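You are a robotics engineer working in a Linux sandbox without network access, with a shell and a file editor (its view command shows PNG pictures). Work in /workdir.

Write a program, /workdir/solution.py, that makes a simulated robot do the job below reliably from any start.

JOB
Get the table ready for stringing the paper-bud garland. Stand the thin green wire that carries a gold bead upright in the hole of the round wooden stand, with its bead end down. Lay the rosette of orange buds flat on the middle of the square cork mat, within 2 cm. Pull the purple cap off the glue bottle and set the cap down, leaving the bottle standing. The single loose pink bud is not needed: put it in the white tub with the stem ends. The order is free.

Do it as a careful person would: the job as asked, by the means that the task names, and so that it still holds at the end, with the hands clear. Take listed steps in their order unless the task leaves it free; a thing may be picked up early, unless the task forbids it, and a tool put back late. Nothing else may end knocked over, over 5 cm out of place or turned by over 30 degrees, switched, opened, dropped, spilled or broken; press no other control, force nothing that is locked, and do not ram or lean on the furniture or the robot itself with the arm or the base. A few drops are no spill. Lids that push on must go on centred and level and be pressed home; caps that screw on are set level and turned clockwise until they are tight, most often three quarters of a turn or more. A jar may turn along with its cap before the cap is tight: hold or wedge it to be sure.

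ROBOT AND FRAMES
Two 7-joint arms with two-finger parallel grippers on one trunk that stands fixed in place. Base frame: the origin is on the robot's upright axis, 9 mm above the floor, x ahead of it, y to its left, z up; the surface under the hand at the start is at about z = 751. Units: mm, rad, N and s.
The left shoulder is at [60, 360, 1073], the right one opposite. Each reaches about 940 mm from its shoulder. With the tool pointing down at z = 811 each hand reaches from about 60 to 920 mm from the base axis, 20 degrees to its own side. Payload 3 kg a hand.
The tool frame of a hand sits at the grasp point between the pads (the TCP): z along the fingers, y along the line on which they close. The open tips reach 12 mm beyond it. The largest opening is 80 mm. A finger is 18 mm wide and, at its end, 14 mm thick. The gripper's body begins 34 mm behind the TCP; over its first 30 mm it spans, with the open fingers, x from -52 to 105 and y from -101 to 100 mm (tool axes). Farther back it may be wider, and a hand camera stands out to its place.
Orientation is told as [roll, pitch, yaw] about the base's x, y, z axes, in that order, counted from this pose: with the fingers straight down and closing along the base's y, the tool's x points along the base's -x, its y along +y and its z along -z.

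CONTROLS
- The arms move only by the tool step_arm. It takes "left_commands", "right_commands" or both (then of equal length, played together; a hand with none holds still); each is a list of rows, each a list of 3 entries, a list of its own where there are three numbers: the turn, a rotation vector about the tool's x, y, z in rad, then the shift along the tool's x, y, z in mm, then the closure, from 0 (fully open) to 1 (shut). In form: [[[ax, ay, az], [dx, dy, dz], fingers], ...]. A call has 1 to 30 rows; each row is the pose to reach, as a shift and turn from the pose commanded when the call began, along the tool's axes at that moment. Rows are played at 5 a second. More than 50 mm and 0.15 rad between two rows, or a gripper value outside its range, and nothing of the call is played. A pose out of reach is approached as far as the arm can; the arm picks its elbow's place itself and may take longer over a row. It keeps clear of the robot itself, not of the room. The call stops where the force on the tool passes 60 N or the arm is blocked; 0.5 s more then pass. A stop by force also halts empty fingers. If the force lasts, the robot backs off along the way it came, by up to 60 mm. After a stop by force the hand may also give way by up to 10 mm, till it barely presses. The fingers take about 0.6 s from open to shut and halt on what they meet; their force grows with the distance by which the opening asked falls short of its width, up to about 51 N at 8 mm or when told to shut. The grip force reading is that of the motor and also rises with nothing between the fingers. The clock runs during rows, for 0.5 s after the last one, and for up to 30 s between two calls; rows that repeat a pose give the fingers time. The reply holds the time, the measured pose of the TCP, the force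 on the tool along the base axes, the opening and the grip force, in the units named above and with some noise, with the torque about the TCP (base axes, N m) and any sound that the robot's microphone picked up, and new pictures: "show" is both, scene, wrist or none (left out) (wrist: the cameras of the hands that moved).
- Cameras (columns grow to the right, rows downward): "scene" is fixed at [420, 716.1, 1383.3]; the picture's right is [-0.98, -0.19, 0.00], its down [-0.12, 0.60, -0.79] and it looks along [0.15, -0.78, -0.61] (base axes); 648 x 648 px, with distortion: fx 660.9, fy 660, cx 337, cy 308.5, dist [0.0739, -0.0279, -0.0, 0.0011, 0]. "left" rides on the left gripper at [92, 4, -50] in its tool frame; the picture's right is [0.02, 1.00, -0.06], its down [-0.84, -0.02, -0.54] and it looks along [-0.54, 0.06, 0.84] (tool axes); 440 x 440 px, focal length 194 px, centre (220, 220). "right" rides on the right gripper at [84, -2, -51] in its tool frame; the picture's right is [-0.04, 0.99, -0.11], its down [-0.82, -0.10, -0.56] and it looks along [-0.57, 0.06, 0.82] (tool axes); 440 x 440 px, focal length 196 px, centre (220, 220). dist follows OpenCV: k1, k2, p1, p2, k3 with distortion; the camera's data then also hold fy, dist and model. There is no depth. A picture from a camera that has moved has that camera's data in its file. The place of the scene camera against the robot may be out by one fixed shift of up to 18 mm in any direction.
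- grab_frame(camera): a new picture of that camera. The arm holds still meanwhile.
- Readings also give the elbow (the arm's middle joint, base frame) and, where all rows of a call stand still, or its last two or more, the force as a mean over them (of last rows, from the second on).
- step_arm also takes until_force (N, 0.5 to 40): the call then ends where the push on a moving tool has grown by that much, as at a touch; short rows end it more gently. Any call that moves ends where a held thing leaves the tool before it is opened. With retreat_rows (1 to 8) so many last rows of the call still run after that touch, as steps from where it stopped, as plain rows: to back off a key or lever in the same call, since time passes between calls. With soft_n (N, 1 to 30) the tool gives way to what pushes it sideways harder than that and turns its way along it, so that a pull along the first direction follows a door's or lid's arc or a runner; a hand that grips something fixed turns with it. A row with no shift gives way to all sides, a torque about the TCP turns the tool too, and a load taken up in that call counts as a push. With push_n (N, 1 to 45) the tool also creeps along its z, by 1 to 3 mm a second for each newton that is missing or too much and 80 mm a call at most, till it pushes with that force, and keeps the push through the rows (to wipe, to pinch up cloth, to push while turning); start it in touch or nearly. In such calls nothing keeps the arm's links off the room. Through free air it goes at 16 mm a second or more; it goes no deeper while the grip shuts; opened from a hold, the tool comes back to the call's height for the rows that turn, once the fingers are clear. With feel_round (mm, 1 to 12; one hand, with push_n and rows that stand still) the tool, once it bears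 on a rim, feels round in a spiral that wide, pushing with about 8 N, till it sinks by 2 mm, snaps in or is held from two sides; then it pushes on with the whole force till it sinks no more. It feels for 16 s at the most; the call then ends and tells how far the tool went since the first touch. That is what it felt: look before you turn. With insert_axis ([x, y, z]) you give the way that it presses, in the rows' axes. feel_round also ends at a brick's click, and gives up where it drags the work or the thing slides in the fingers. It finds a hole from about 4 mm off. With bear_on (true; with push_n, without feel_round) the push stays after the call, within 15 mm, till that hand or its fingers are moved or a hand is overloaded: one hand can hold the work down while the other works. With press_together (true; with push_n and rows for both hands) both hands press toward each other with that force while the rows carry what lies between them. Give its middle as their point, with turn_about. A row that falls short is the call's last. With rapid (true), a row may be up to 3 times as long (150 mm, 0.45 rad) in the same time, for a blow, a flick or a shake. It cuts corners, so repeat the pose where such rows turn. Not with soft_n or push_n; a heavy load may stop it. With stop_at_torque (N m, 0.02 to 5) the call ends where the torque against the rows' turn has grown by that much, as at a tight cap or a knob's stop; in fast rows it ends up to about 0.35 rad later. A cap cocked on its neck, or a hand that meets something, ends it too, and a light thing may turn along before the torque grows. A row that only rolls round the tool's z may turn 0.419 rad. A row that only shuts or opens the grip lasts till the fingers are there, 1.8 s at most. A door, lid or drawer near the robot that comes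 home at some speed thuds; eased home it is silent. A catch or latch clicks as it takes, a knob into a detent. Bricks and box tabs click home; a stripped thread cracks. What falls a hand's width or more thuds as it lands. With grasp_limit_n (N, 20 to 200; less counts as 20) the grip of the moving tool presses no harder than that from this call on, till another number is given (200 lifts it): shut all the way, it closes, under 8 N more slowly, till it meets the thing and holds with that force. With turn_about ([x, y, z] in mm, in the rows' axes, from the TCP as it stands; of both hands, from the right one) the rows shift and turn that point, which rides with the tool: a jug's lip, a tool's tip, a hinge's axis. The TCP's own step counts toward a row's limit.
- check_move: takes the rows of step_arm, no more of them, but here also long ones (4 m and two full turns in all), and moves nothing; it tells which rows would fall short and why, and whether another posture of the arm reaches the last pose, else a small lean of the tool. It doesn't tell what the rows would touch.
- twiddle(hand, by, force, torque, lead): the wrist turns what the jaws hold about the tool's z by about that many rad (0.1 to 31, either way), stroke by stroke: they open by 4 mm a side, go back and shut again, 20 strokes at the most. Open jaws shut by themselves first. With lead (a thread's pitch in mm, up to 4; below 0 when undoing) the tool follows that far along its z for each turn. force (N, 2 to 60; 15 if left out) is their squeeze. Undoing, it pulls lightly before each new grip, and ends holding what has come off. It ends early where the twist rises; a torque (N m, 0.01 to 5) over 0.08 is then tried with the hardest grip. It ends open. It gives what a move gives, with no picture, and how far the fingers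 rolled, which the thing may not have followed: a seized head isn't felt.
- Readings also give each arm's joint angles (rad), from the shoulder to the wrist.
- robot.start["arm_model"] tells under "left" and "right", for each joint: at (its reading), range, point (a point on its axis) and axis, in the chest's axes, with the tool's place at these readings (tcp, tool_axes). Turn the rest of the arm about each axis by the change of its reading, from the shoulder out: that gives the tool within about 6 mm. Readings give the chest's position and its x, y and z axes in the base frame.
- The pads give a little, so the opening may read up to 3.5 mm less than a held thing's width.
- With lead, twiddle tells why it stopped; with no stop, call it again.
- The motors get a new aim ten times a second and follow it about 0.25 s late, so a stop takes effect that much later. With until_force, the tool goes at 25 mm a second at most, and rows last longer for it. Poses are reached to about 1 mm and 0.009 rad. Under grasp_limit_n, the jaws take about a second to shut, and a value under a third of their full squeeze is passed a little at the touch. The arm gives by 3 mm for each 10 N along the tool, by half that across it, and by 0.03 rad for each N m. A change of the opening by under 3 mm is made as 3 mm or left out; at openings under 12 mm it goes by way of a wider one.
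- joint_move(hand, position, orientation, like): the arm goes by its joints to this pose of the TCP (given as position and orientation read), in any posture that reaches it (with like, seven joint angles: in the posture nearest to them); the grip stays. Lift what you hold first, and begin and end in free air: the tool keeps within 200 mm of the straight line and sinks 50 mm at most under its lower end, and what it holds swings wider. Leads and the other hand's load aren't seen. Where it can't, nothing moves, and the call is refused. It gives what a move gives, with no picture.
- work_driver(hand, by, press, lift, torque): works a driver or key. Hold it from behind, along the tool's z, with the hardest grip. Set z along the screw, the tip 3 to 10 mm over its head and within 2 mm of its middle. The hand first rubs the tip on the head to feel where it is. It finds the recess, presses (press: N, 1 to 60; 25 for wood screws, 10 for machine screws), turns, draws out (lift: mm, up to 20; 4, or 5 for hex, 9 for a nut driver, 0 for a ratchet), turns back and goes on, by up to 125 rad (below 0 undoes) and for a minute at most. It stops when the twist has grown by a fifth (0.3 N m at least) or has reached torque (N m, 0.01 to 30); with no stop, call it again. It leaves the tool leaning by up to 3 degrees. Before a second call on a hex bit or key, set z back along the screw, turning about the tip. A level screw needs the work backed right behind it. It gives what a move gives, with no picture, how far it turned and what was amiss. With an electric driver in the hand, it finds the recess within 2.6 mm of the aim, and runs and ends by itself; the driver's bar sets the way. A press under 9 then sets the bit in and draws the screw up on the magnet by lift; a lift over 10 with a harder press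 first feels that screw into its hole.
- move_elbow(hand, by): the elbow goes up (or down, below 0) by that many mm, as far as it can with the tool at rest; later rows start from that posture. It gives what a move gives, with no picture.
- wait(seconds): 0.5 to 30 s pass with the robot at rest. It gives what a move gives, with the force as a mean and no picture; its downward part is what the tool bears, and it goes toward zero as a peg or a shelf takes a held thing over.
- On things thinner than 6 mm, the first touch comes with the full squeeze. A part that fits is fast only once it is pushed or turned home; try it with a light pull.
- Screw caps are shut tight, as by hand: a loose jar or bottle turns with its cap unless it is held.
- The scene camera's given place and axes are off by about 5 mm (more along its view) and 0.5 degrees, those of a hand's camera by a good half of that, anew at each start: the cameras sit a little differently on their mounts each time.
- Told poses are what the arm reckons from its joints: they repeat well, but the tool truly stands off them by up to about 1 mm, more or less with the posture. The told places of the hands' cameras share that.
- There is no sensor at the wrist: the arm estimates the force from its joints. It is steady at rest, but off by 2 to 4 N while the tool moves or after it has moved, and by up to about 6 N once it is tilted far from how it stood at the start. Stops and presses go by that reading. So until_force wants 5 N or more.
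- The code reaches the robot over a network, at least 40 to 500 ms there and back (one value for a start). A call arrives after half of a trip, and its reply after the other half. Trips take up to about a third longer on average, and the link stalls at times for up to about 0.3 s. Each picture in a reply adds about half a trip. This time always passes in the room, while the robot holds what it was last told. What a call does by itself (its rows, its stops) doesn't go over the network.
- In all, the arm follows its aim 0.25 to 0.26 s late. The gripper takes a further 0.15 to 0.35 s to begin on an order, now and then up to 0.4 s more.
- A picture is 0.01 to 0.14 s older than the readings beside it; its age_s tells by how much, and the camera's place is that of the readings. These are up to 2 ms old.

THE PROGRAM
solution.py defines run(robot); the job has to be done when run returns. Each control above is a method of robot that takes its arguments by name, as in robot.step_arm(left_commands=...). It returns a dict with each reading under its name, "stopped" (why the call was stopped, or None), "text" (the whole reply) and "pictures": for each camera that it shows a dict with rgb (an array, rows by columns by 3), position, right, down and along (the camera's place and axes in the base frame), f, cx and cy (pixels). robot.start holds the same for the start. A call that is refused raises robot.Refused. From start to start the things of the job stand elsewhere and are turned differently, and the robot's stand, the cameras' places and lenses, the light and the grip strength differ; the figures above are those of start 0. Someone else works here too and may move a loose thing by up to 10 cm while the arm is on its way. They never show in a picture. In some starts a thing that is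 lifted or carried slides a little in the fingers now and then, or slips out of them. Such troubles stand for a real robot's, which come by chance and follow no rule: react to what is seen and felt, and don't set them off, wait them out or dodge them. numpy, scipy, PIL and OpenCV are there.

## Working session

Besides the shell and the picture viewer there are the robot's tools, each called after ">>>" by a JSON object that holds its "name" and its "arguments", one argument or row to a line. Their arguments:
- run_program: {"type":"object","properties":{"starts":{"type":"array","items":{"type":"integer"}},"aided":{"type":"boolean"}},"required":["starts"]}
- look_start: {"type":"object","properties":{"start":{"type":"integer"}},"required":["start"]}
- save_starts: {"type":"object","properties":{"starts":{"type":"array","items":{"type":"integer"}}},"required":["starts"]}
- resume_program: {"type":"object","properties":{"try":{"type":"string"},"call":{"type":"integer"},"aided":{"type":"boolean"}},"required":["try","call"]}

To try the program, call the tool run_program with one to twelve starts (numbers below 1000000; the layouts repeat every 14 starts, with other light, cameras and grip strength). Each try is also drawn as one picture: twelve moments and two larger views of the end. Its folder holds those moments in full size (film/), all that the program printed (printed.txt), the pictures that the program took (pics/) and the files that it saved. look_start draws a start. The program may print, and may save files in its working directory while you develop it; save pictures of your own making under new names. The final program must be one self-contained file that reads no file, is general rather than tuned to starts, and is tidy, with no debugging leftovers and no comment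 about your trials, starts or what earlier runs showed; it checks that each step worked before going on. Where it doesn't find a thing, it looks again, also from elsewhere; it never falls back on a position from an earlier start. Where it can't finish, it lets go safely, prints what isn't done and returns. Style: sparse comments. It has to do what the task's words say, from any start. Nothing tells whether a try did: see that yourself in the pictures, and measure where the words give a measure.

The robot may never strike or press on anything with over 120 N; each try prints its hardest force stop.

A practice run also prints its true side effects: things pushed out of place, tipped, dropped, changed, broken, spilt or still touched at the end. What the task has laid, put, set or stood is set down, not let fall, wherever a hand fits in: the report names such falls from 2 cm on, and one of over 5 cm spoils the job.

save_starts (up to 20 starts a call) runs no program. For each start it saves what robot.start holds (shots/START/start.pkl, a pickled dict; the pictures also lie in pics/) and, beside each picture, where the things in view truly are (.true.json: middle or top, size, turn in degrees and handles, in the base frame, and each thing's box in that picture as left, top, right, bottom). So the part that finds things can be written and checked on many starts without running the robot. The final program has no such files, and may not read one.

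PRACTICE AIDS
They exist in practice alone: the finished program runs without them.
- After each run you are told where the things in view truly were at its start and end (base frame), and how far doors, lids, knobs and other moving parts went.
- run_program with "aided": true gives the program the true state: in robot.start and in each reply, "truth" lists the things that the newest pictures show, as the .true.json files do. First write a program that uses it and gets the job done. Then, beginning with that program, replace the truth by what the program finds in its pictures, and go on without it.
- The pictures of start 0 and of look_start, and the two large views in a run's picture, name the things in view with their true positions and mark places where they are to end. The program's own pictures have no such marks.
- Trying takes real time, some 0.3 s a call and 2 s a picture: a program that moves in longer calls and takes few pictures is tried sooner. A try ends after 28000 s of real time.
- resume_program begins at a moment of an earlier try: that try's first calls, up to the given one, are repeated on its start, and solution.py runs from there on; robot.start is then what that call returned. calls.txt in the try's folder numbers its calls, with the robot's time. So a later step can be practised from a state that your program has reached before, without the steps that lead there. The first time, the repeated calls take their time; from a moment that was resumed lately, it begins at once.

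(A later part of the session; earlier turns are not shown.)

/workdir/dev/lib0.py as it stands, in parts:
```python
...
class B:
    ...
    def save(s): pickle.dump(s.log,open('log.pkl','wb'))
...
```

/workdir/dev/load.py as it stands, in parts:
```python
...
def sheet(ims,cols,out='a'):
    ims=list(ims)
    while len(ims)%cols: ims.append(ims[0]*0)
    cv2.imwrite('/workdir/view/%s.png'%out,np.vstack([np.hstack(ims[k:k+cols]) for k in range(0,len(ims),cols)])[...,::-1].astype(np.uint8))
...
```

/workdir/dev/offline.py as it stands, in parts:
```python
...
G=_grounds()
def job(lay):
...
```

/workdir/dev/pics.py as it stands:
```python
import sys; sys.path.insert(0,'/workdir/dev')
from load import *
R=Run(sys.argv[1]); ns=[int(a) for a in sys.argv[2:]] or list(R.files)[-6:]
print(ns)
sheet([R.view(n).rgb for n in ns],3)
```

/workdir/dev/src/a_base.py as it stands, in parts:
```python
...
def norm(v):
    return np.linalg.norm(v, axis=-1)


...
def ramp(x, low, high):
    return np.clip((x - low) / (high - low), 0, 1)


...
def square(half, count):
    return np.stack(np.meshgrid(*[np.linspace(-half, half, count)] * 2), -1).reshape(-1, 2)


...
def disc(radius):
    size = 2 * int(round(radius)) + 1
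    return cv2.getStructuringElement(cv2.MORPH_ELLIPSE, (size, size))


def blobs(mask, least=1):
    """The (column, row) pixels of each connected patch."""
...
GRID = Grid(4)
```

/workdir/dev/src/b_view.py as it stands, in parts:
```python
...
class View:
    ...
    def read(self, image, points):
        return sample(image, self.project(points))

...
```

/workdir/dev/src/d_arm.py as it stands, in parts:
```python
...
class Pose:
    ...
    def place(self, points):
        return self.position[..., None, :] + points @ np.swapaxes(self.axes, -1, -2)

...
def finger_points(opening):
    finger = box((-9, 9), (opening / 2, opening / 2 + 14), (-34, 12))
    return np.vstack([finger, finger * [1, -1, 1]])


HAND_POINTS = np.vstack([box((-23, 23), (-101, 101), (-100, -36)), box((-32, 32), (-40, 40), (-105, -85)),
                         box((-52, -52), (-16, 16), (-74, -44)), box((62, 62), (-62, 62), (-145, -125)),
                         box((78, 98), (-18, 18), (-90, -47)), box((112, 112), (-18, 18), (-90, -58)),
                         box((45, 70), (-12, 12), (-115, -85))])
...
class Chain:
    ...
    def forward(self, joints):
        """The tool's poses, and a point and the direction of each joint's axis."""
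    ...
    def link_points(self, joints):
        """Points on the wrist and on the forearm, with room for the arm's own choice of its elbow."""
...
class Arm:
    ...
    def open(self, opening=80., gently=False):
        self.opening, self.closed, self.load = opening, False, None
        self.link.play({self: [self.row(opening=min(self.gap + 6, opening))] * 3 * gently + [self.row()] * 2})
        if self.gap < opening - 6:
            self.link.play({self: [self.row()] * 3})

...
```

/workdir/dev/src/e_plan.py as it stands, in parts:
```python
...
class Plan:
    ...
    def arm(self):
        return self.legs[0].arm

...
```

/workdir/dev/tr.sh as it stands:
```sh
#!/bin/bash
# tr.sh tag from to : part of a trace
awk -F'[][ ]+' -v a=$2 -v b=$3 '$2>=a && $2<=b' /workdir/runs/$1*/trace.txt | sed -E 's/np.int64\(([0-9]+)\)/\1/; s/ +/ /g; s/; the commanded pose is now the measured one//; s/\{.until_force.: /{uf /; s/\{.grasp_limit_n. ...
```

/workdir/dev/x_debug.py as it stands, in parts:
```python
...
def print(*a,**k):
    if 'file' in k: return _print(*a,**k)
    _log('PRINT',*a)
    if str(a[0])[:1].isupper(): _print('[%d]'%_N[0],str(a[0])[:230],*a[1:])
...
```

View /workdir/view/a.png

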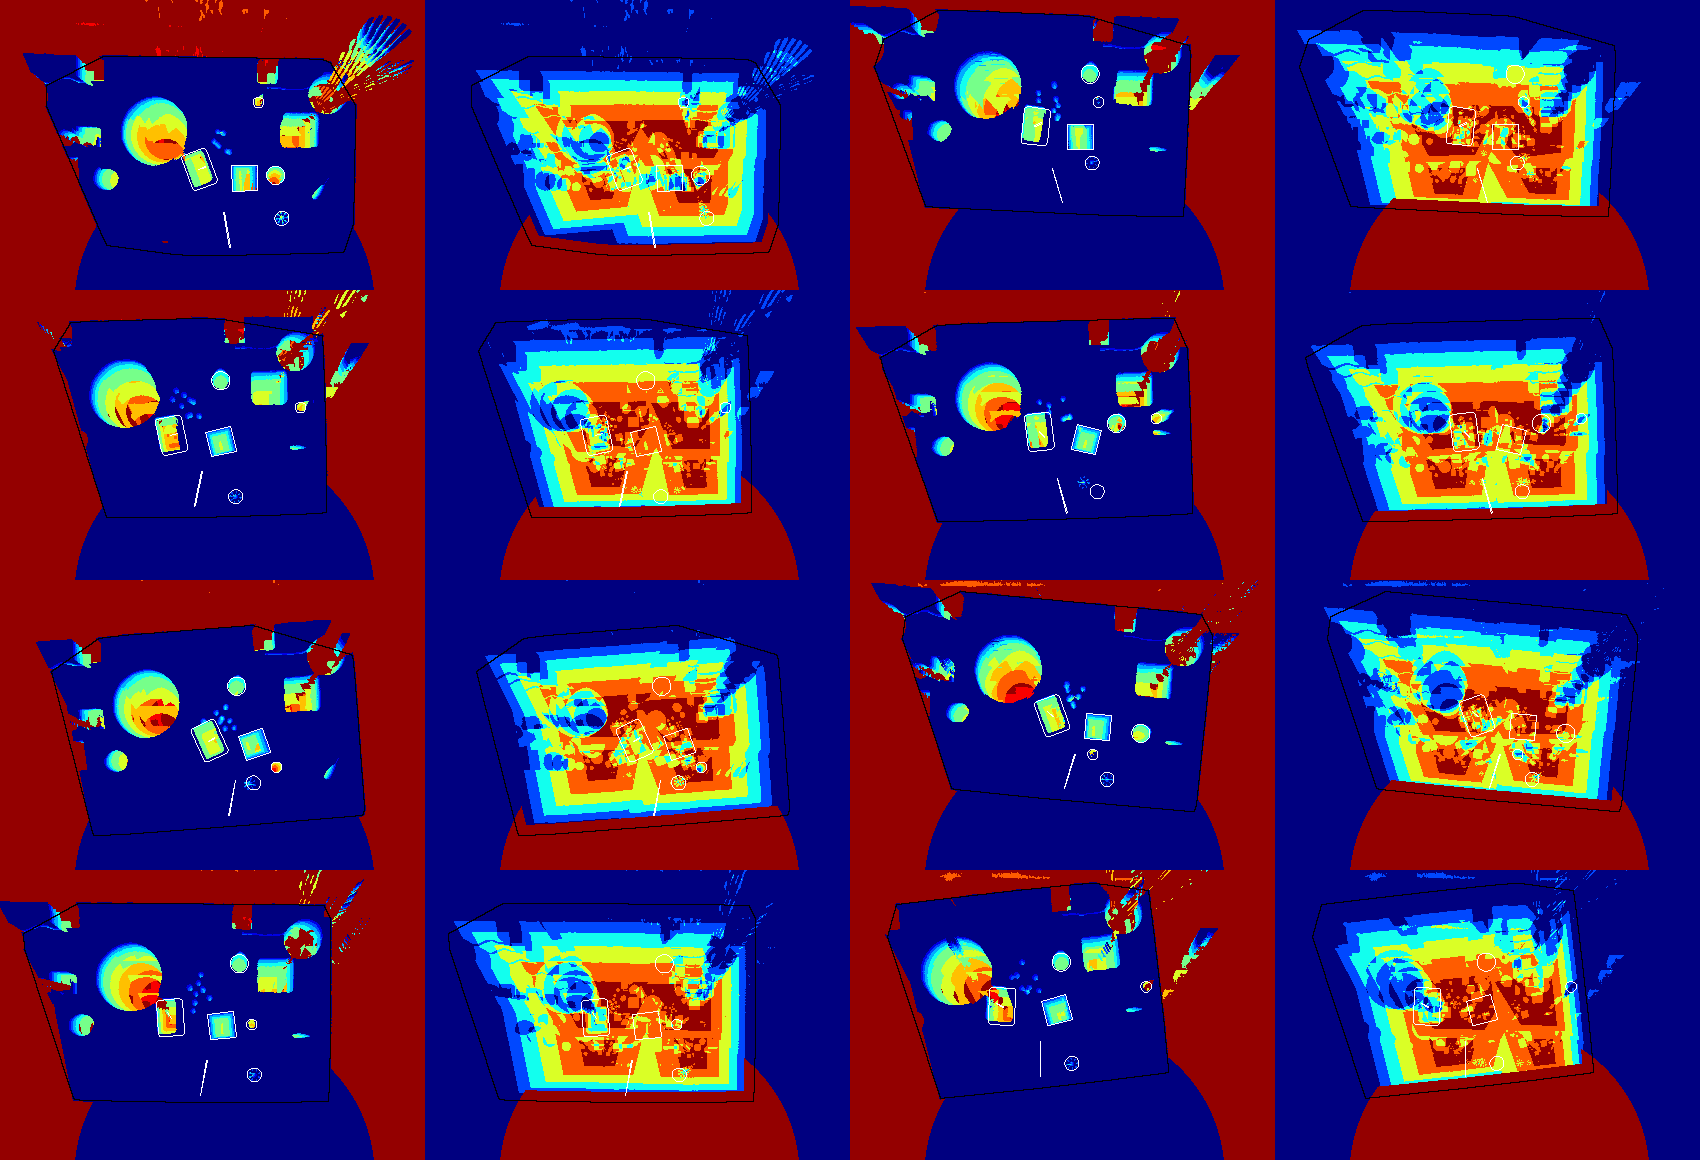

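```bash
cd /workdir && cat > dev/fan.py <<'E'
import sys,re; sys.path.insert(0,'/workdir/dev')
from offline import *
FAN={l:np.array(G[l][0]['desk fan vanes']['centre']) for l in range(14) if 'desk fan vanes' in G[l][0]}
def fan_gap(j,arm,Q,lay):
    pts=np.concatenate([arm.chain.forward(Q)[0].place(np.vstack([HAND_POINTS,finger_points(60)])),arm.chain.link_points(Q)],1)
    return (norm(pts-FAN[lay])-85).min(1)
if __name__=='__main__':
    print({l:v.astype(int).tolist() for l,v in FAN.items()}); print(G[0][0]['desk fan vanes'])
    for d in sorted(glob.glob('/workdir/runs/'+sys.argv[1]),key=lambda d:int(d.split('start')[1])%14):
        lay=int(d.split('start')[1])%14; j=job(lay); arm=j.arms[1]; Q=[];N=[]
        for l in open(d+'/trace.txt'):
            m=re.match(r'\[ *(\d+).*?\] right .* q \[(.*?)\]',l)
            if m: N.append(int(m[1])); Q.append(np.array(m[2].split(),float))
        g=fan_gap(j,arm,np.array(Q),lay); k=g.argmin()
        print(lay,d[-8:],int(g[k]),'@',N[k],end=' | ')
E
python dev/fan.py '05[123]*'
```

```text
{0: [970, -326, 942], 2: [944, -368, 957], 5: [948, -179, 959], 9: [916, -408, 951], 11: [905, -287, 951], 13: [807, -386, 958]}
{'name': 'desk fan vanes', 'centre': [970.0, -326.0, 942.0], 'moves': 'turns', 'axis': [0.76, -0.65, 0.0], 'pivot': [991.0, -343.0, 942.0], 'now': 0.0, 'shut_open': [0.0, 180.0], 'box': [96, 64, 185, 150]}Traceback (most recent call last):
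  File "/workdir/dev/fan.py", line 14, in <module>
    g=fan_gap(j,arm,np.array(Q),lay); k=g.argmin()
  File "/workdir/dev/fan.py", line 5, in fan_gap
    pts=np.concatenate([arm.chain.forward(Q)[0].place(np.vstack([HAND_POINTS,finger_points(60)])),arm.chain.link_points(Q)],1)
                        ~~~~~~~~~~~~~~~~~^^^
  File "/workdir/solution.py", line 663, in forward
    for point, hinge, angle in zip(self.points, self.hinges, (joints - self.rest).T[..., None, None]):
                                                              ~~~~~~~^~~~~~~~~~~
ValueError: operands could not be broadcast together with shapes (0,) (7,) 
```

```bash
cd /workdir && head -5 runs/053_start151/trace.txt; python - <<'E'
import re
s=open('dev/fan.py').read()
s=s.replace("def fan_gap","""def _plate(l):
    return np.array(G[l][0]['white tub']['centre'][:2]),np.array(G[l][0]['cork mat']['centre'][:2])
for l in range(14):
    if l not in FAN:
        g=G[l][1]; b=[c for c in blobs(cv2.erode((~g['empty'][0]&(g['inset']>0)).astype(np.uint8),disc(9)))]
        want=_plate(l)[0]+(275,-485); c=min((GRID.corner+4*x.mean(0) for x in b),key=lambda c:norm(c-want))
        FAN[l]=np.r_[c+(-25,20),G[l][0]['white tub']['centre'][2]+175]
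def fan_gap""")
s=s.replace(r"r'\[ *(\d+).*?\] right .* q \[(.*?)\]'",r"r'\[ *(\d+).*?\] right .*q \[(.*?)\]'").replace("    g=fan_gap(j","    if not Q: continue\n        g=fan_gap(j")
open('dev/fan.py','w').write(s)
E
python dev/fan.py '05[123]*'
```

```text
[  0     0]    truth wire [387.0, 83.0, 764.0] -100.0 93 
[  0     0]    truth stand [843.0, -60.0, 774.0] -76.0 0 
[  0     0]    truth bottle [600.0, -109.0, 822.0] -12.0 0 
[  0     0]    truth bud [541.0, 341.0, 763.0] 50.0 7 
[  0     0]    truth tub [626.0, 215.0, 776.0] -88.0 0 
{0: [970, -326, 942], 2: [944, -368, 957], 5: [948, -179, 959], 9: [916, -408, 951], 11: [905, -287, 951], 13: [807, -386, 958], 1: [950, -263, 955], 3: [1024, -231, 956], 4: [1028, -321, 957], 6: [947, -322, 946], 7: [905, -395, 957], 8: [866, -378, 957], 10: [1022, -250, 959], 12: [876, -86, 952]}
{'name': 'desk fan vanes', 'centre': [970.0, -326.0, 942.0], 'moves': 'turns', 'axis': [0.76, -0.65, 0.0], 'pivot': [991.0, -343.0, 942.0], 'now': 0.0, 'shut_open': [0.0, 180.0], 'box': [96, 64, 185, 150]}
```

```bash
cd /workdir && grep " right " runs/053_start151/trace.txt | head -3; cat dev/fan.py | tail -9
```

```text
[ 13    23]   < taking_plan right None (0.0s)
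[ 13    23]   < grasp_plan right bud None (0.0s)
[ 13    23]   < laying_plan right tub bud None (0.2s)
    print({l:v.astype(int).tolist() for l,v in FAN.items()}); print(G[0][0]['desk fan vanes'])
    for d in sorted(glob.glob('/workdir/runs/'+sys.argv[1]),key=lambda d:int(d.split('start')[1])%14):
        lay=int(d.split('start')[1])%14; j=job(lay); arm=j.arms[1]; Q=[];N=[]
        for l in open(d+'/trace.txt'):
            m=re.match(r'\[ *(\d+).*?\] right .*q \[(.*?)\]',l)
            if m: N.append(int(m[1])); Q.append(np.array(m[2].split(),float))
        if not Q: continue
        g=fan_gap(j,arm,np.array(Q),lay); k=g.argmin()
        print(lay,d[-8:],int(g[k]),'@',N[k],end=' | ')
```

```bash
cd /workdir && sed -i 's/\\] right \.\*q/\\] r .*q/' dev/fan.py && python dev/fan.py '05[123]*' | tail -1
```

```text
0 start154 26 @ 320 | 0 start140 37 @ 220 | 0 start126 3 @ 242 | 1 start141 49 @ 95 | 1 start127 49 @ 95 | 1 start155 11 @ 96 | 2 start142 41 @ 231 | 2 start156 52 @ 241 | 2 start128 41 @ 227 | 3 start157 173 @ 104 | 3 start129 165 @ 107 | 3 start129 173 @ 106 | 3 start143 165 @ 104 | 4 start158 96 @ 183 | 4 start144 90 @ 129 | 4 start130 91 @ 115 | 5 start145 162 @ 7 | 5 start131 162 @ 7 | 5 start131 35 @ 450 | 6 start146 45 @ 211 | 6 start132 45 @ 238 | 7 start147 169 @ 118 | 7 start133 146 @ 127 | 8 start134 105 @ 109 | 8 start148 105 @ 140 | 9 start135 200 @ 66 | 9 start149 200 @ 76 | 10 start136 214 @ 104 | 10 start150 210 @ 7 | 11 start151 86 @ 121 | 11 start137 86 @ 118 | 12 start152 33 @ 218 | 12 start138 43 @ 101 | 13 start139 34 @ 90 | 13 start153 18 @ 136 | 13 start125 23 @ 127 | 
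```

```bash
cd /workdir && python dev/fan.py '059_start151' | tail -1; echo; python dev/fan.py '030_start8' | tail -1; echo; dev/tr.sh 051_start126 238 244 150; dev/tr.sh 053_start155 94 97 150; dev/tr.sh 053_start153 134 137 150;  python dev/pics.py 053_start153 3 6 9 12
```

```text
11 start151 -7 @ 154 | 
8 0_start8 -11 @ 97 | 
238 r 7 [ 878. -101.6 817.3] gap 10.9 47.3 F [-0.1 2.5 2. ] 
238 truth wire [889.0, -94.0, 859.0] 116.0 6 inhand [43.7 -0.2 -3.4]
239 < holds right 1.0 (0.0s)
239 < hole [911.7 -91.6]
240 r 6 [905.8 -94.2 818.8] gap 10.9 46.6 F [-2.1 1.5 2.5] 
240 truth wire [917.0, -86.0, 861.0] 115.0 6 inhand [44.3 -0.8 -3.3]
241 r 3 [905.2 -93.5 817.5] gap 10.9 47.0 F [-1.6 1.7 1.6] 
241 truth wire [916.0, -85.0, 859.0] 116.0 6 inhand [43.6 -1.1 -3.1]
242 r 3 [905.4 -94.4 818.6] gap 10.9 47.1 F [-2.5 1.5 2.2] 
242 truth wire [916.0, -86.0, 861.0] 116.0 6 inhand [44.3 -1.1 -3.7]
243 r 3 [905.8 -93.5 817.5] gap 10.9 47.2 F [-2.5 0.1 2.8] 
243 truth wire [917.0, -86.0, 860.0] 116.0 5 inhand [44.5 0. -3.4]
244 r 30 {uf 5} [905.8 -93.3 806.8] gap 10.9 47.4 F [0.7 2.8 2.2] TOUCH
244 truth wire [917.0, -85.0, 849.0] 116.0 6 inhand [44.3 -0.7 -2.8]
94 r 4 [ 749.4 -306.6 917.3] gap 55.9 0.1 F [-2.7 1.3 -2.1] 
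95 < locate bottle ([748.6, -305.5], 0.0, 0, 0.63) (0.1s)
96 r 8 {uf 8} [ 748.7 -306.1 866.3] gap 55.9 0.1 F [-0.4 -0.8 -1.6] 
97 r 4 {gl 30} [ 748.8 -306. 866.4] gap 20.9 26.4 F [-0.6 -1.3 -1.8] 
97 truth bottle [748.0, -305.0, 826.0] 161.0 0 
97 truth cap [748.0, -305.0, 880.0] 161.0 0 
134 l 0 JM 0.04 [ 417.6 448.8 1072.1] gap 79.9 0.0 
134 truth cap [703.0, -146.0, 915.0] -83.0 0 inhand [ 1.8 -0.5 6.4]
135 l 0 JM 0.02 [ 389.8 499.6 1088.3] gap 79.9 0.0 
135 truth cap [703.0, -146.0, 915.0] -84.0 0 inhand [ 1.8 -0.4 6.3]
135 < holds right 1.0 (0.0s)
136 r 0 JM 0.00 [ 702.5 -148.2 949.1] gap 9.9 25.2 
136 truth cap [703.0, -148.0, 943.0] -84.0 0 inhand [ 2.4 -0.5 5.6]
137 r 0 JM 0.04 [700.8 52.9 950.1] gap 9.9 24.8 
137 truth cap [701.0, 54.0, 944.0] -84.0 0 inhand [ 1.6 -0.3 6. ]
[3, 6, 9, 12]
```

View /workdir/view/a.png

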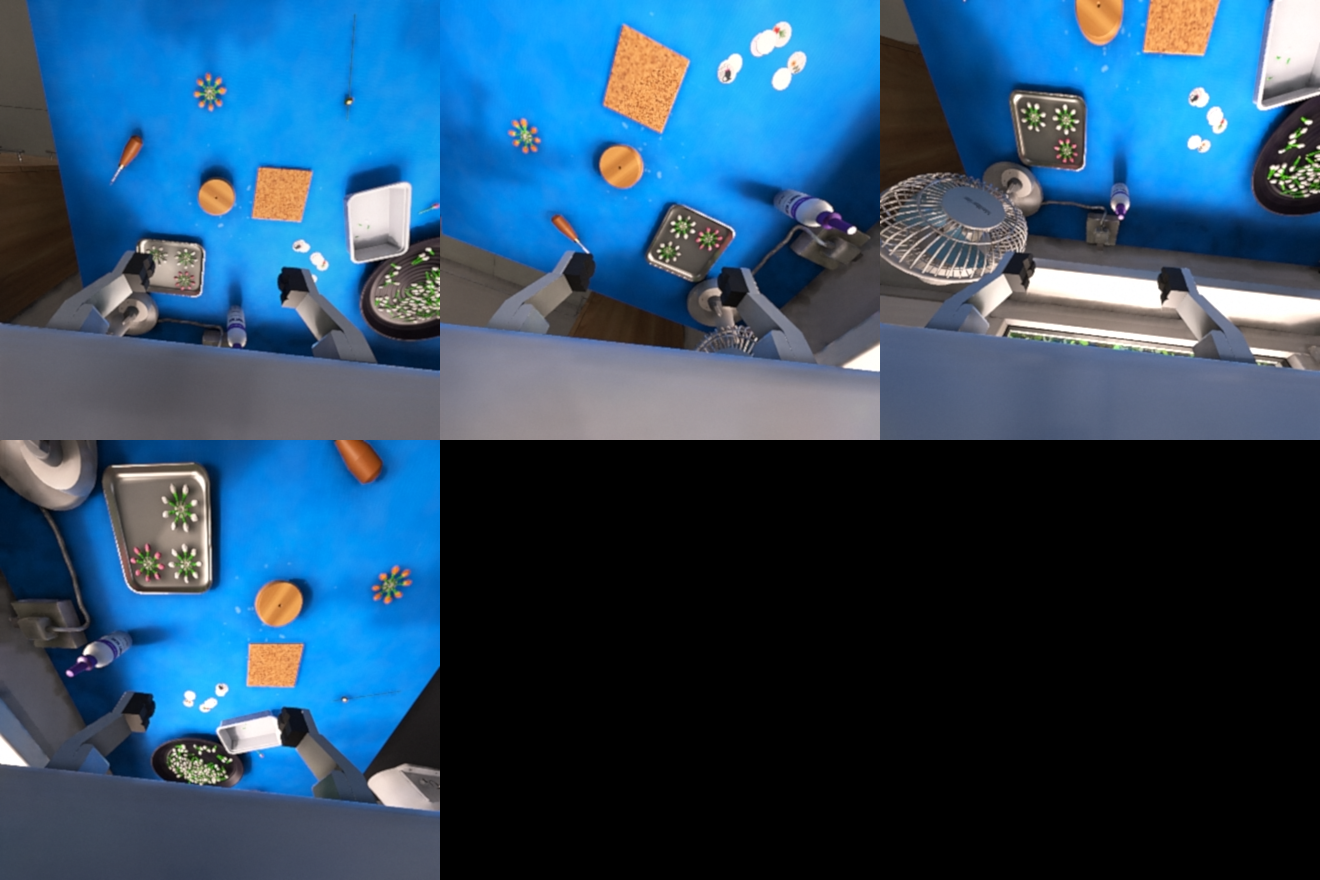

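```bash
cd /workdir && cat > dev/ev_tower.py <<'E'
import sys,zlib; sys.path.insert(0,'/workdir/dev')
from fan import *
rows=[]
for d in sorted(glob.glob('/workdir/runs/05[0-3]*')+glob.glob('/workdir/runs/04[6-8]*')):
    lay=int(d.split('start')[1])%14
    try: GG=pickle.load(open(d+'/ground.pkl','rb'))
    except Exception: continue
    T=G[lay][0]; tub=np.array(T['white tub']['centre'][:2])
    for n,z in GG.items():
        g=pickle.loads(zlib.decompress(z))
        w=cv2.distanceTransform(((g['heights']>0)&(g['inset']>0)).astype(np.uint8),cv2.DIST_L2,5)*4
        for c in blobs(w>45):
            m=GRID.corner+4*c.mean(0); rows.append((lay,int(d.split('start')[1]),n,*m,*(m-tub),w[c[:,1],c[:,0]].max(),GRID.read(g['inset'],m),len(c)))
R=np.array(rows); np.save('/tmp/tow.npy',R)
print(len({(r[1],r[2]) for r in rows}),'surveys')
for lay in range(14):
    r=R[R[:,0]==lay]; left=np.ones(len(r),bool); print(lay,len({(a[1],a[2]) for a in r}),FAN[lay].astype(int))
    while left.any():
        k=np.flatnonzero(left)[0]; s=left&(norm(r[:,3:5]-r[k,3:5])<45); left&=~s
        print('    ',s.sum(),np.median(r[s,3:7],0).astype(int),'spread',int(norm(r[s,3:5]-np.median(r[s,3:5],0)).max()),'w',int(r[s,7].min()),int(r[s,7].max()),'inset',int(r[s,8].min()),int(r[s,8].max()))
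E
python dev/ev_tower.py
```

```text
488 surveys
0 45 [ 970 -326  942]
     45 [ 998 -352  285 -505] spread 22 w 52 74 inset 65 124
     46 [ 866 -241  153 -394] spread 3 w 68 72 inset 219 228
     46 [877 346 164 193] spread 11 w 83 131 inset 288 304
     1 [ 293  365 -419  212] spread 0 w 95 95 inset 125 125
     1 [ 354  674 -358  521] spread 0 w 72 72 inset 71 71
     1 [836 825 123 672] spread 0 w 64 64 inset 60 60
     1 [1027  831  314  678] spread 0 w 67 67 inset 63 63
     1 [ 429  632 -283  479] spread 0 w 46 46 inset 46 46
1 32 [ 950 -263  955]
     32 [ 965 -282  326 -494] spread 43 w 46 73 inset 64 160
     34 [ 828 -180  189 -392] spread 9 w 60 72 inset 219 240
     34 [804 406 165 194] spread 52 w 76 131 inset 216 379
     2 [1135  438  496  226] spread 2 w 48 48 inset 48 49
     3 [ 394  709 -244  497] spread 22 w 52 60 inset 70 87
     3 [768 750 129 538] spread 33 w 52 60 inset 52 60
     1 [1148  349  509  137] spread 0 w 49 49 inset 48 48
     1 [886 414 247 202] spread 0 w 54 54 inset 302 302
     1 [1160  509  521  297] spread 0 w 52 52 inset 52 52
     2 [605 604 -34 392] spread 2 w 47 48 inset 178 218
     1 [784 693 145 481] spread 0 w 48 48 inset 79 79
     2 [ 375  800 -264  588] spread 8 w 45 47 inset 45 50
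     2 [802 331 163 119] spread 14 w 46 49 inset 284 312
     1 [ 383  657 -255  445] spread 0 w 52 52 inset 72 72
     1 [ 242 -131 -396 -343] spread 0 w 77 77 inset 125 125
     1 [1138  -41  499 -253] spread 0 w 47 47 inset 48 48
     1 [1156  274  517   62] spread 0 w 52 52 inset 52 52
     1 [1130  650  491  438] spread 0 w 46 46 inset 46 46
     1 [1048  660  409  448] spread 0 w 51 51 inset 51 51
     1 [855 690 216 478] spread 0 w 49 49 inset 48 48
2 35 [ 944 -368  957]
     34 [ 974 -400  245 -519] spread 15 w 55 74 inset 59 115
     36 [ 845 -282  116 -401] spread 28 w 45 71 inset 218 341
     35 [875 304 146 185] spread 23 w 45 134 inset 291 460
     13 [874 578 145 459] spread 7 w 45 48 inset 87 147
     1 [ 407  629 -321  510] spread 0 w 60 60 inset 60 60
     2 [ 477 -611 -251 -730] spread 17 w 91 108 inset 118 125
     1 [ 167  -43 -561 -162] spread 0 w 286 286 inset 493 493
     2 [1198 -276  469 -395] spread 9 w 88 88 inset 199 203
     1 [1216 -160  487 -279] spread 0 w 45 45 inset 304 304
     2 [1208   70  479  -48] spread 12 w 68 72 inset 525 541
     3 [870 253 141 134] spread 27 w 45 72 inset 493 515
     2 [ 287  597 -441  478] spread 10 w 100 115 inset 119 135
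     2 [879 788 150 669] spread 7 w 84 87 inset 76 76
     2 [ 828 -554   99 -673] spread 8 w 45 45 inset 70 73
     1 [ 257  -26 -471 -145] spread 0 w 99 99 inset 132 132
3 29 [1024 -231  956]
     31 [1044 -255  345 -467] spread 26 w 50 76 inset 76 115
     31 [ 890 -161  191 -373] spread 20 w 51 72 inset 216 228
     1 [886 393 187 181] spread 0 w 52 52 inset 258 258
     7 [821 418 122 206] spread 40 w 55 112 inset 299 360
     1 [820 509 121 297] spread 0 w 48 48 inset 280 280
     6 [ 417  634 -281  422] spread 39 w 45 55 inset 58 120
     1 [726 731  27 519] spread 0 w 65 65 inset 60 60
     1 [795 358  96 146] spread 0 w 52 52 inset 336 336
     24 [826 422 127 210] spread 36 w 83 137 inset 239 301
     2 [779 737  80 525] spread 21 w 51 52 inset 52 64
     4 [620 600 -79 388] spread 2 w 45 46 inset 176 242
     3 [ 389  698 -309  486] spread 11 w 55 64 inset 85 92
     2 [794 710  95 498] spread 4 w 51 54 inset 53 78
4 38 [1028 -321  957]
     30 [1050 -341  337 -493] spread 32 w 48 74 inset 65 114
     38 [ 900 -238  187 -390] spread 12 w 61 72 inset 212 257
     38 [867 347 154 195] spread 48 w 60 134 inset 288 369
     1 [ 418  677 -294  525] spread 0 w 47 47 inset 56 56
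     1 [ 307 -153 -405 -305] spread 0 w 88 88 inset 124 124
     3 [ 354  747 -359  595] spread 18 w 46 76 inset 59 143
     2 [845 762 132 610] spread 12 w 49 52 inset 51 51
     1 [ 348 -406 -365 -558] spread 0 w 48 48 inset 92 92
     2 [1099  614  386  462] spread 4 w 47 52 inset 47 52
     1 [ 448  725 -264  573] spread 0 w 63 63 inset 128 128
     3 [747 766  34 614] spread 23 w 47 60 inset 47 60
     1 [ 258   78 -454  -73] spread 0 w 126 126 inset 148 148
     1 [1211  -91  498 -243] spread 0 w 56 56 inset 316 316
     1 [1216   18  503 -134] spread 0 w 45 45 inset 424 424
     1 [1216   82  503  -70] spread 0 w 48 48 inset 488 488
     1 [1212  334  499  182] spread 0 w 59 59 inset 232 232
     3 [1048 -310  335 -462] spread 4 w 45 47 inset 83 146
     1 [ 301  -63 -411 -215] spread 0 w 84 84 inset 124 124
     1 [910 282 197 130] spread 0 w 55 55 inset 304 304
     1 [944 358 231 206] spread 0 w 46 46 inset 280 280
     1 [835 370 122 218] spread 0 w 54 54 inset 391 391
     1 [ 310  428 -403  276] spread 0 w 50 50 inset 120 120
     1 [ 292  680 -420  528] spread 0 w 88 88 inset 92 92
     1 [ 432  624 -281  472] spread 0 w 45 45 inset 233 233
5 46 [ 948 -179  959]
     49 [ 989 -202  340 -472] spread 12 w 58 74 inset 69 144
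     1 [1132  208  483  -62] spread 0 w 45 45 inset 48 48
     2 [1142  387  493  117] spread 14 w 45 72 inset 45 67
     49 [770 530 121 260] spread 27 w 100 139 inset 103 260
     3 [ 419  674 -230  404] spread 39 w 47 55 inset 120 183
     30 [561 642 -87 372] spread 13 w 45 52 inset 49 206
     46 [ 826 -107  177 -377] spread 8 w 56 71 inset 224 231
     2 [602 752 -46 482] spread 0 w 70 70 inset 64 64
     2 [ 414  763 -234  493] spread 0 w 51 51 inset 52 52
     2 [1133  299  484   29] spread 3 w 60 60 inset 56 57
     2 [1158  491  509  221] spread 6 w 53 54 inset 49 51
     2 [ 422  628 -227  358] spread 22 w 45 46 inset 90 192
     2 [709 744  60 474] spread 0 w 46 47 inset 50 51
     2 [ 350  824 -298  554] spread 2 w 47 47 inset 58 59
6 35 [ 947 -322  946]
     36 [ 970 -344  319 -484] spread 22 w 52 74 inset 59 112
     38 [ 820 -241  169 -381] spread 3 w 68 72 inset 213 224
     1 [1137  279  486  139] spread 0 w 52 52 inset 52 52
     38 [790 346 139 206] spread 13 w 87 131 inset 247 396
     1 [1146  478  495  338] spread 0 w 60 60 inset 64 64
     2 [766 632 115 492] spread 2 w 48 48 inset 75 78
     4 [ 393  662 -257  522] spread 40 w 45 60 inset 63 103
     2 [1027  612  376  472] spread 3 w 51 55 inset 54 68
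     2 [ 398  755 -252  615] spread 17 w 69 72 inset 80 107
     1 [1133  350  482  210] spread 0 w 48 48 inset 48 48
     1 [1137  429  486  289] spread 0 w 50 50 inset 52 52
     1 [776 763 125 623] spread 0 w 48 48 inset 48 48
     1 [611 833 -39 693] spread 0 w 51 51 inset 51 51
7 25 [ 905 -395  957]
     2 [ 712 -591  138 -650] spread 0 w 64 64 inset 61 61
     3 [ 177 -277 -396 -336] spread 32 w 75 80 inset 112 114
     27 [ 918 -407  344 -466] spread 29 w 54 72 inset 51 193
     1 [1129  -19  555  -78] spread 0 w 88 88 inset 80 80
     29 [ 764 -311  190 -370] spread 29 w 46 72 inset 198 356
     27 [723 302 149 243] spread 28 w 84 131 inset 279 496
     2 [ 170  347 -403  288] spread 0 w 52 52 inset 100 100
     3 [1180  442  606  383] spread 22 w 51 72 inset 52 166
     2 [1015  545  441  486] spread 0 w 66 66 inset 143 143
     2 [ 243  600 -330  541] spread 2 w 51 51 inset 51 55
     2 [ 434  642 -139  583] spread 0 w 49 49 inset 155 155
     3 [517 761 -56 702] spread 24 w 47 55 inset 55 302
     1 [701 400 127 341] spread 0 w 48 48 inset 230 230
     1 [1094  -60  520 -119] spread 0 w 64 64 inset 57 57
     1 [1117  200  543  141] spread 0 w 78 78 inset 78 78
     1 [1105 -200  531 -259] spread 0 w 65 65 inset 68 68
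     1 [1103   30  529  -28] spread 0 w 73 73 inset 84 84
     1 [1131  128  557   69] spread 0 w 49 49 inset 60 60
     1 [1127  289  553  230] spread 0 w 74 74 inset 76 76
     1 [1034  694  460  635] spread 0 w 59 59 inset 53 53
     1 [1016  736  442  677] spread 0 w 45 45 inset 45 45
     1 [700 849 126 790] spread 0 w 144 144 inset 265 265
     1 [1056  244  482  185] spread 0 w 45 45 inset 45 45
     1 [931 545 357 486] spread 0 w 50 50 inset 50 50
     1 [ 392  676 -181  617] spread 0 w 63 63 inset 85 85
     1 [ 442  737 -131  678] spread 0 w 79 79 inset 87 87
8 21 [ 866 -378  957]
     21 [ 884 -397  257 -526] spread 32 w 51 75 inset 51 120
     21 [ 744 -279  117 -408] spread 3 w 68 72 inset 193 244
     1 [1062 -166  435 -295] spread 0 w 45 45 inset 45 45
     1 [1096   30  469  -99] spread 0 w 46 46 inset 47 47
     1 [1104   98  477  -30] spread 0 w 50 50 inset 50 50
     1 [1122  271  495  142] spread 0 w 60 60 inset 59 59
     10 [747 323 120 194] spread 42 w 76 132 inset 316 468
     1 [ 219  376 -407  247] spread 0 w 51 51 inset 96 96
     1 [1146  433  519  304] spread 0 w 57 57 inset 61 61
     1 [ 240  598 -387  469] spread 0 w 46 46 inset 46 46
     2 [752 705 125 576] spread 10 w 46 48 inset 46 47
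     1 [1156 -304  529 -433] spread 0 w 120 120 inset 239 239
     1 [1167   74  540  -54] spread 0 w 149 149 inset 620 620
     1 [ 431  666 -195  537] spread 0 w 49 49 inset 141 141
     1 [ 412  804 -214  675] spread 0 w 53 53 inset 58 58
     11 [751 328 124 199] spread 13 w 87 131 inset 295 359
     2 [840 340 213 211] spread 20 w 45 46 inset 252 264
     1 [643 866  16 737] spread 0 w 68 68 inset 221 221
9 42 [ 916 -408  951]
     43 [ 937 -433  262 -522] spread 26 w 63 75 inset 58 147
     42 [ 817 -320  142 -409] spread 3 w 68 72 inset 210 287
     43 [863 265 188 176] spread 17 w 83 133 inset 292 329
     2 [ 446  616 -229  527] spread 18 w 45 46 inset 51 160
     4 [866 529 191 440] spread 7 w 46 48 inset 174 179
     1 [ 275  203 -399  114] spread 0 w 84 84 inset 128 128
     1 [ 247  415 -427  326] spread 0 w 72 72 inset 144 144
     1 [ 188  440 -487  351] spread 0 w 45 45 inset 90 90
     1 [ 328  627 -346  538] spread 0 w 75 75 inset 80 80
     1 [1066 -204  391 -293] spread 0 w 46 46 inset 47 47
10 21 [1022 -250  959]
     21 [1040 -273  331 -463] spread 12 w 59 77 inset 71 120
     21 [ 890 -177  181 -367] spread 4 w 63 72 inset 218 224
     21 [837 407 128 217] spread 9 w 107 131 inset 266 328
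     3 [636 596 -73 406] spread 8 w 45 49 inset 109 231
     1 [ 444  592 -265  402] spread 0 w 45 45 inset 119 119
     4 [ 402  665 -306  475] spread 18 w 52 55 inset 66 82
     1 [811 697 102 507] spread 0 w 48 48 inset 49 49
     1 [773 757  64 567] spread 0 w 56 56 inset 56 56
     1 [696 764 -13 574] spread 0 w 46 46 inset 48 48
     1 [818 742 109 552] spread 0 w 60 60 inset 63 63
     1 [748 796  39 606] spread 0 w 58 58 inset 56 56
11 28 [ 905 -287  951]
     30 [ 941 -315  315 -530] spread 35 w 45 74 inset 75 112
     29 [ 796 -205  170 -420] spread 2 w 68 72 inset 220 224
     29 [788 381 162 166] spread 9 w 85 132 inset 214 402
     3 [596 580 -30 365] spread 8 w 45 51 inset 95 162
     5 [ 398  701 -227  486] spread 28 w 53 67 inset 59 88
     1 [624 725  -1 510] spread 0 w 48 48 inset 49 49
     1 [1140  313  514   98] spread 0 w 56 56 inset 55 55
     1 [1037  633  411  418] spread 0 w 56 56 inset 57 57
     1 [716 751  90 536] spread 0 w 52 52 inset 52 52
12 54 [876 -86 952]
     58 [1045 -197  372 -486] spread 8 w 67 76 inset 84 120
     58 [ 887 -106  214 -395] spread 25 w 48 72 inset 219 276
     58 [814 478 141 189] spread 33 w 84 138 inset 205 300
     3 [ 390  692 -282  403] spread 36 w 49 65 inset 96 116
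     5 [598 661 -74 372] spread 1 w 47 49 inset 147 153
     7 [ 380  777 -292  488] spread 37 w 46 63 inset 51 59
     4 [ 432  616 -241  327] spread 20 w 46 47 inset 140 144
     1 [ 383  741 -289  452] spread 0 w 69 69 inset 100 100
     2 [877 435 204 146] spread 17 w 45 50 inset 301 337
     1 [1162  437  489  148] spread 0 w 48 48 inset 47 47
     2 [788 729 115 440] spread 16 w 46 47 inset 49 233
     6 [773 760 100 471] spread 5 w 48 53 inset 48 55
13 37 [ 807 -386  958]
     43 [ 840 -414  299 -514] spread 37 w 45 75 inset 46 116
     40 [ 698 -308  157 -408] spread 22 w 62 72 inset 179 240
     40 [693 280 152 180] spread 13 w 101 131 inset 300 408
     7 [ 394  703 -146  603] spread 40 w 47 68 inset 71 205
     4 [545 788   4 688] spread 9 w 60 67 inset 59 125
     2 [946 533 405 433] spread 7 w 47 56 inset 47 154
     1 [ 399  820 -141  720] spread 0 w 87 87 inset 196 196
     1 [ 424  628 -117  528] spread 0 w 46 46 inset 137 137
     1 [ 180  362 -360  262] spread 0 w 64 64 inset 108 108
     1 [1058  412  517  312] spread 0 w 47 47 inset 51 51
     1 [ 203  605 -337  505] spread 0 w 61 61 inset 72 72
     1 [ 389  772 -151  672] spread 0 w 63 63 inset 111 111
```

```bash
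cd /workdir && cat > dev/ev_tower.py <<'E'
import sys,zlib; sys.path.insert(0,'/workdir/dev')
from offline import *
FANB={0:(998,-352),1:(965,-282),2:(974,-400),3:(1044,-255),4:(1050,-341),5:(989,-202),6:(970,-344),7:(918,-407),8:(884,-397),9:(937,-433),10:(1040,-273),11:(941,-315),12:(1045,-197),13:(840,-414)}
def ring(a,b):
    r=norm(square(100,51)).reshape(51,51); k=((r>=a)&(r<b)).astype(np.float32); return k/k.sum()
def surveys_():
  for d in sorted(glob.glob('/workdir/runs/05[0-3]*')+glob.glob('/workdir/runs/04[6-8]*')):
    try: GG=pickle.load(open(d+'/ground.pkl','rb'))
    except Exception: continue
    for n,z in GG.items(): yield d[-12:],n,int(d.split('start')[1])%14,pickle.loads(zlib.decompress(z))
if __name__=='__main__':
  A=[];B=[]
  for tag,n,lay,g in surveys_():
    if n>14: continue
    cloth=(g['empty'][0]&(g['inset']>0)).astype(np.float32); never=(~g['empty'].any(0)).astype(np.float32)
    inn=1-cv2.filter2D(cloth,-1,ring(56,68)); out=cv2.filter2D(cloth,-1,ring(75,81)); nv=cv2.filter2D(never,-1,ring(0,50))
    s=ramp(inn,.75,1)*out
    near=norm(GRID.xy-FANB[lay])<45
    for m,L in((near,A),(~near,B)):
        k=np.unravel_index((s*m).argmax(),s.shape); L.append((lay,*(GRID.xy[k]-FANB[lay]),s[k],inn[k],out[k],nv[k],g['inset'][k]))
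  for L in(A,B): print(np.percentile(np.array(L)[:,1:],[0,5,25,50,75,95,100],axis=0))
E
python dev/ev_tower.py
```

```text
[[-990.   -545.     -0.      0.76   -0.      0.02    0.  ]
 [-986.7  -459.      0.      0.94    0.      0.35    0.  ]
 [  -8.     -5.75    0.54    0.99    0.56    0.53   94.  ]
 [  -4.      1.      0.57    1.      0.59    0.64  108.39]
 [   3.      3.      0.6     1.      0.62    0.73  116.  ]
 [  16.9     5.      0.65    1.      0.66    1.    142.22]
 [  31.      7.      0.66    1.      0.8     1.    204.53]]
[[-158.     89.      0.43    0.91    0.47   -0.     24.  ]
 [-157.     90.55    0.5     0.98    0.51   -0.    216.  ]
 [-154.     95.      0.56    1.      0.57   -0.    220.  ]
 [-148.    102.      0.6     1.      0.6     0.    224.  ]
 [-136.75  111.5     0.62    1.      0.63    0.01  228.79]
 [-121.    121.8     0.65    1.      0.67    0.09  269.03]
 [ 166.    801.      0.67    1.      0.74    0.2   341.93]]
```

```bash
cd /workdir && cat > /tmp/t.py <<'E'
import sys; sys.path.insert(0,'/workdir/dev')
from ev_tower import *
A=[];B=[];ims=[]
for tag,n,lay,g in surveys_():
    cloth=(g['empty'][0]&(g['inset']>0)).astype(np.float32); never=(~g['empty'].any(0)).astype(np.float32)
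    inn=cv2.filter2D(cloth,-1,ring(50,68)); out=cv2.filter2D(cloth,-1,ring(76,90)); nv=cv2.filter2D(never,-1,ring(0,50))
    s=(out-inn)*ramp(nv,.1,.35)
    near=norm(GRID.xy-FANB[lay])<45
    for m,L in((near,A),(norm(GRID.xy-FANB[lay])>80,B)):
        k=np.unravel_index(np.where(m,s,-1).argmax(),s.shape); L.append((n,lay,*(GRID.xy[k]-FANB[lay]),s[k],inn[k],out[k],nv[k],g['inset'][k]))
    if n<14 and (A[-1][4]<.42 or B[-1][4]>A[-1][4]-.1 or norm(np.array(A[-1][2:4]))>15):
        print(tag,np.array(A[-1][2:]),np.array(B[-1][2:]))
        first=np.where(g['empty'].any(0),g['empty'].argmax(0),10)
        h=cv2.applyColorMap((first*25).astype(np.uint8),cv2.COLORMAP_JET)[...,::-1].copy(); h[(g['inset']>0)&(g['inset']<6)]=0
        ims.append(np.ascontiguousarray(h.transpose(1,0,2)[::-1,::-1]))
A=np.array(A);B=np.array(B)
for sel in(A[:,0]<14,A[:,0]>=14):
  for L in(A,B): print(np.percentile(L[sel][:,4],[0,5,25,50,75,95,99,100],axis=0))
sheet(ims[:12],4)
E
python /tmp/t.py
```

```text
046_start101 [  8.     3.     0.49   0.3    0.79   0.44 118.36] [-616.    911.      0.49    0.31    0.79    0.49  126.36]
048_start116 [-10.   -43.    -0.     0.71   0.48   0.    72.  ] [166.   797.     0.63   0.08   0.74   0.34   8.  ]
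048_start121 [ 27.   -23.     0.61   0.     0.61   0.56  96.  ] [279.   657.     0.42   0.03   0.44   1.     0.  ]
050_start116 [-10.   -43.    -0.     0.75   0.47   0.    71.94] [-546.   1237.      0.42    0.05    0.47    1.      0.  ]
051_start130 [-6.    1.    0.67 -0.    0.67  0.59 77.51] [166.   797.     0.59   0.05   0.65   1.     0.  ]
051_start134 [  8.   -15.     0.64   0.     0.64   0.38  96.  ] [-240.   1261.      0.52   -0.      0.52    1.    222.3 ]
051_start135 [ 15.    -7.     0.74   0.02   0.75   0.65 112.  ] [279.   697.     0.45   0.09   0.55   0.89   0.  ]
052_start144 [-10.   -43.    -0.     0.8    0.68   0.   104.  ] [-886.    -59.      0.46    0.18    0.63    0.37   99.94]
053_start148 [ -8.     9.     0.44   0.05   0.62   0.29 122.36] [-140.    985.      0.36    0.44    0.8     0.5   147.03]
053_start150 [ 16.   -11.     0.63   0.     0.63   0.51 103.94] [176.   473.     0.43   0.     0.43   1.     0.  ]
053_start153 [  0.    -6.     0.7    0.     0.7    0.74 104.66] [-452.   1186.      0.61    0.01    0.62    0.36  111.09]
053_start155 [-13.   -42.     0.     0.78   0.79   0.02  91.15] [-777.    -70.      0.47    0.02    0.48    0.37  110.36]
053_start156 [ -6.   -44.    -0.     0.63   0.45   0.02 108.66] [-654.    880.      0.42    0.01    0.43    1.    214.9 ]
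053_start158 [-10.   -43.    -0.     0.77   0.47   0.01  90.3 ] [-758.    909.      0.49    0.03    0.52    1.     98.36]
[0.   0.   0.64 0.68 0.72 0.77 0.8  0.82]
[0.36 0.37 0.41 0.43 0.47 0.59 0.62 0.63]
[0.09 0.51 0.61 0.65 0.71 0.75 0.83 0.85]
[0.27 0.32 0.36 0.39 0.42 0.5  0.58 0.61]
```

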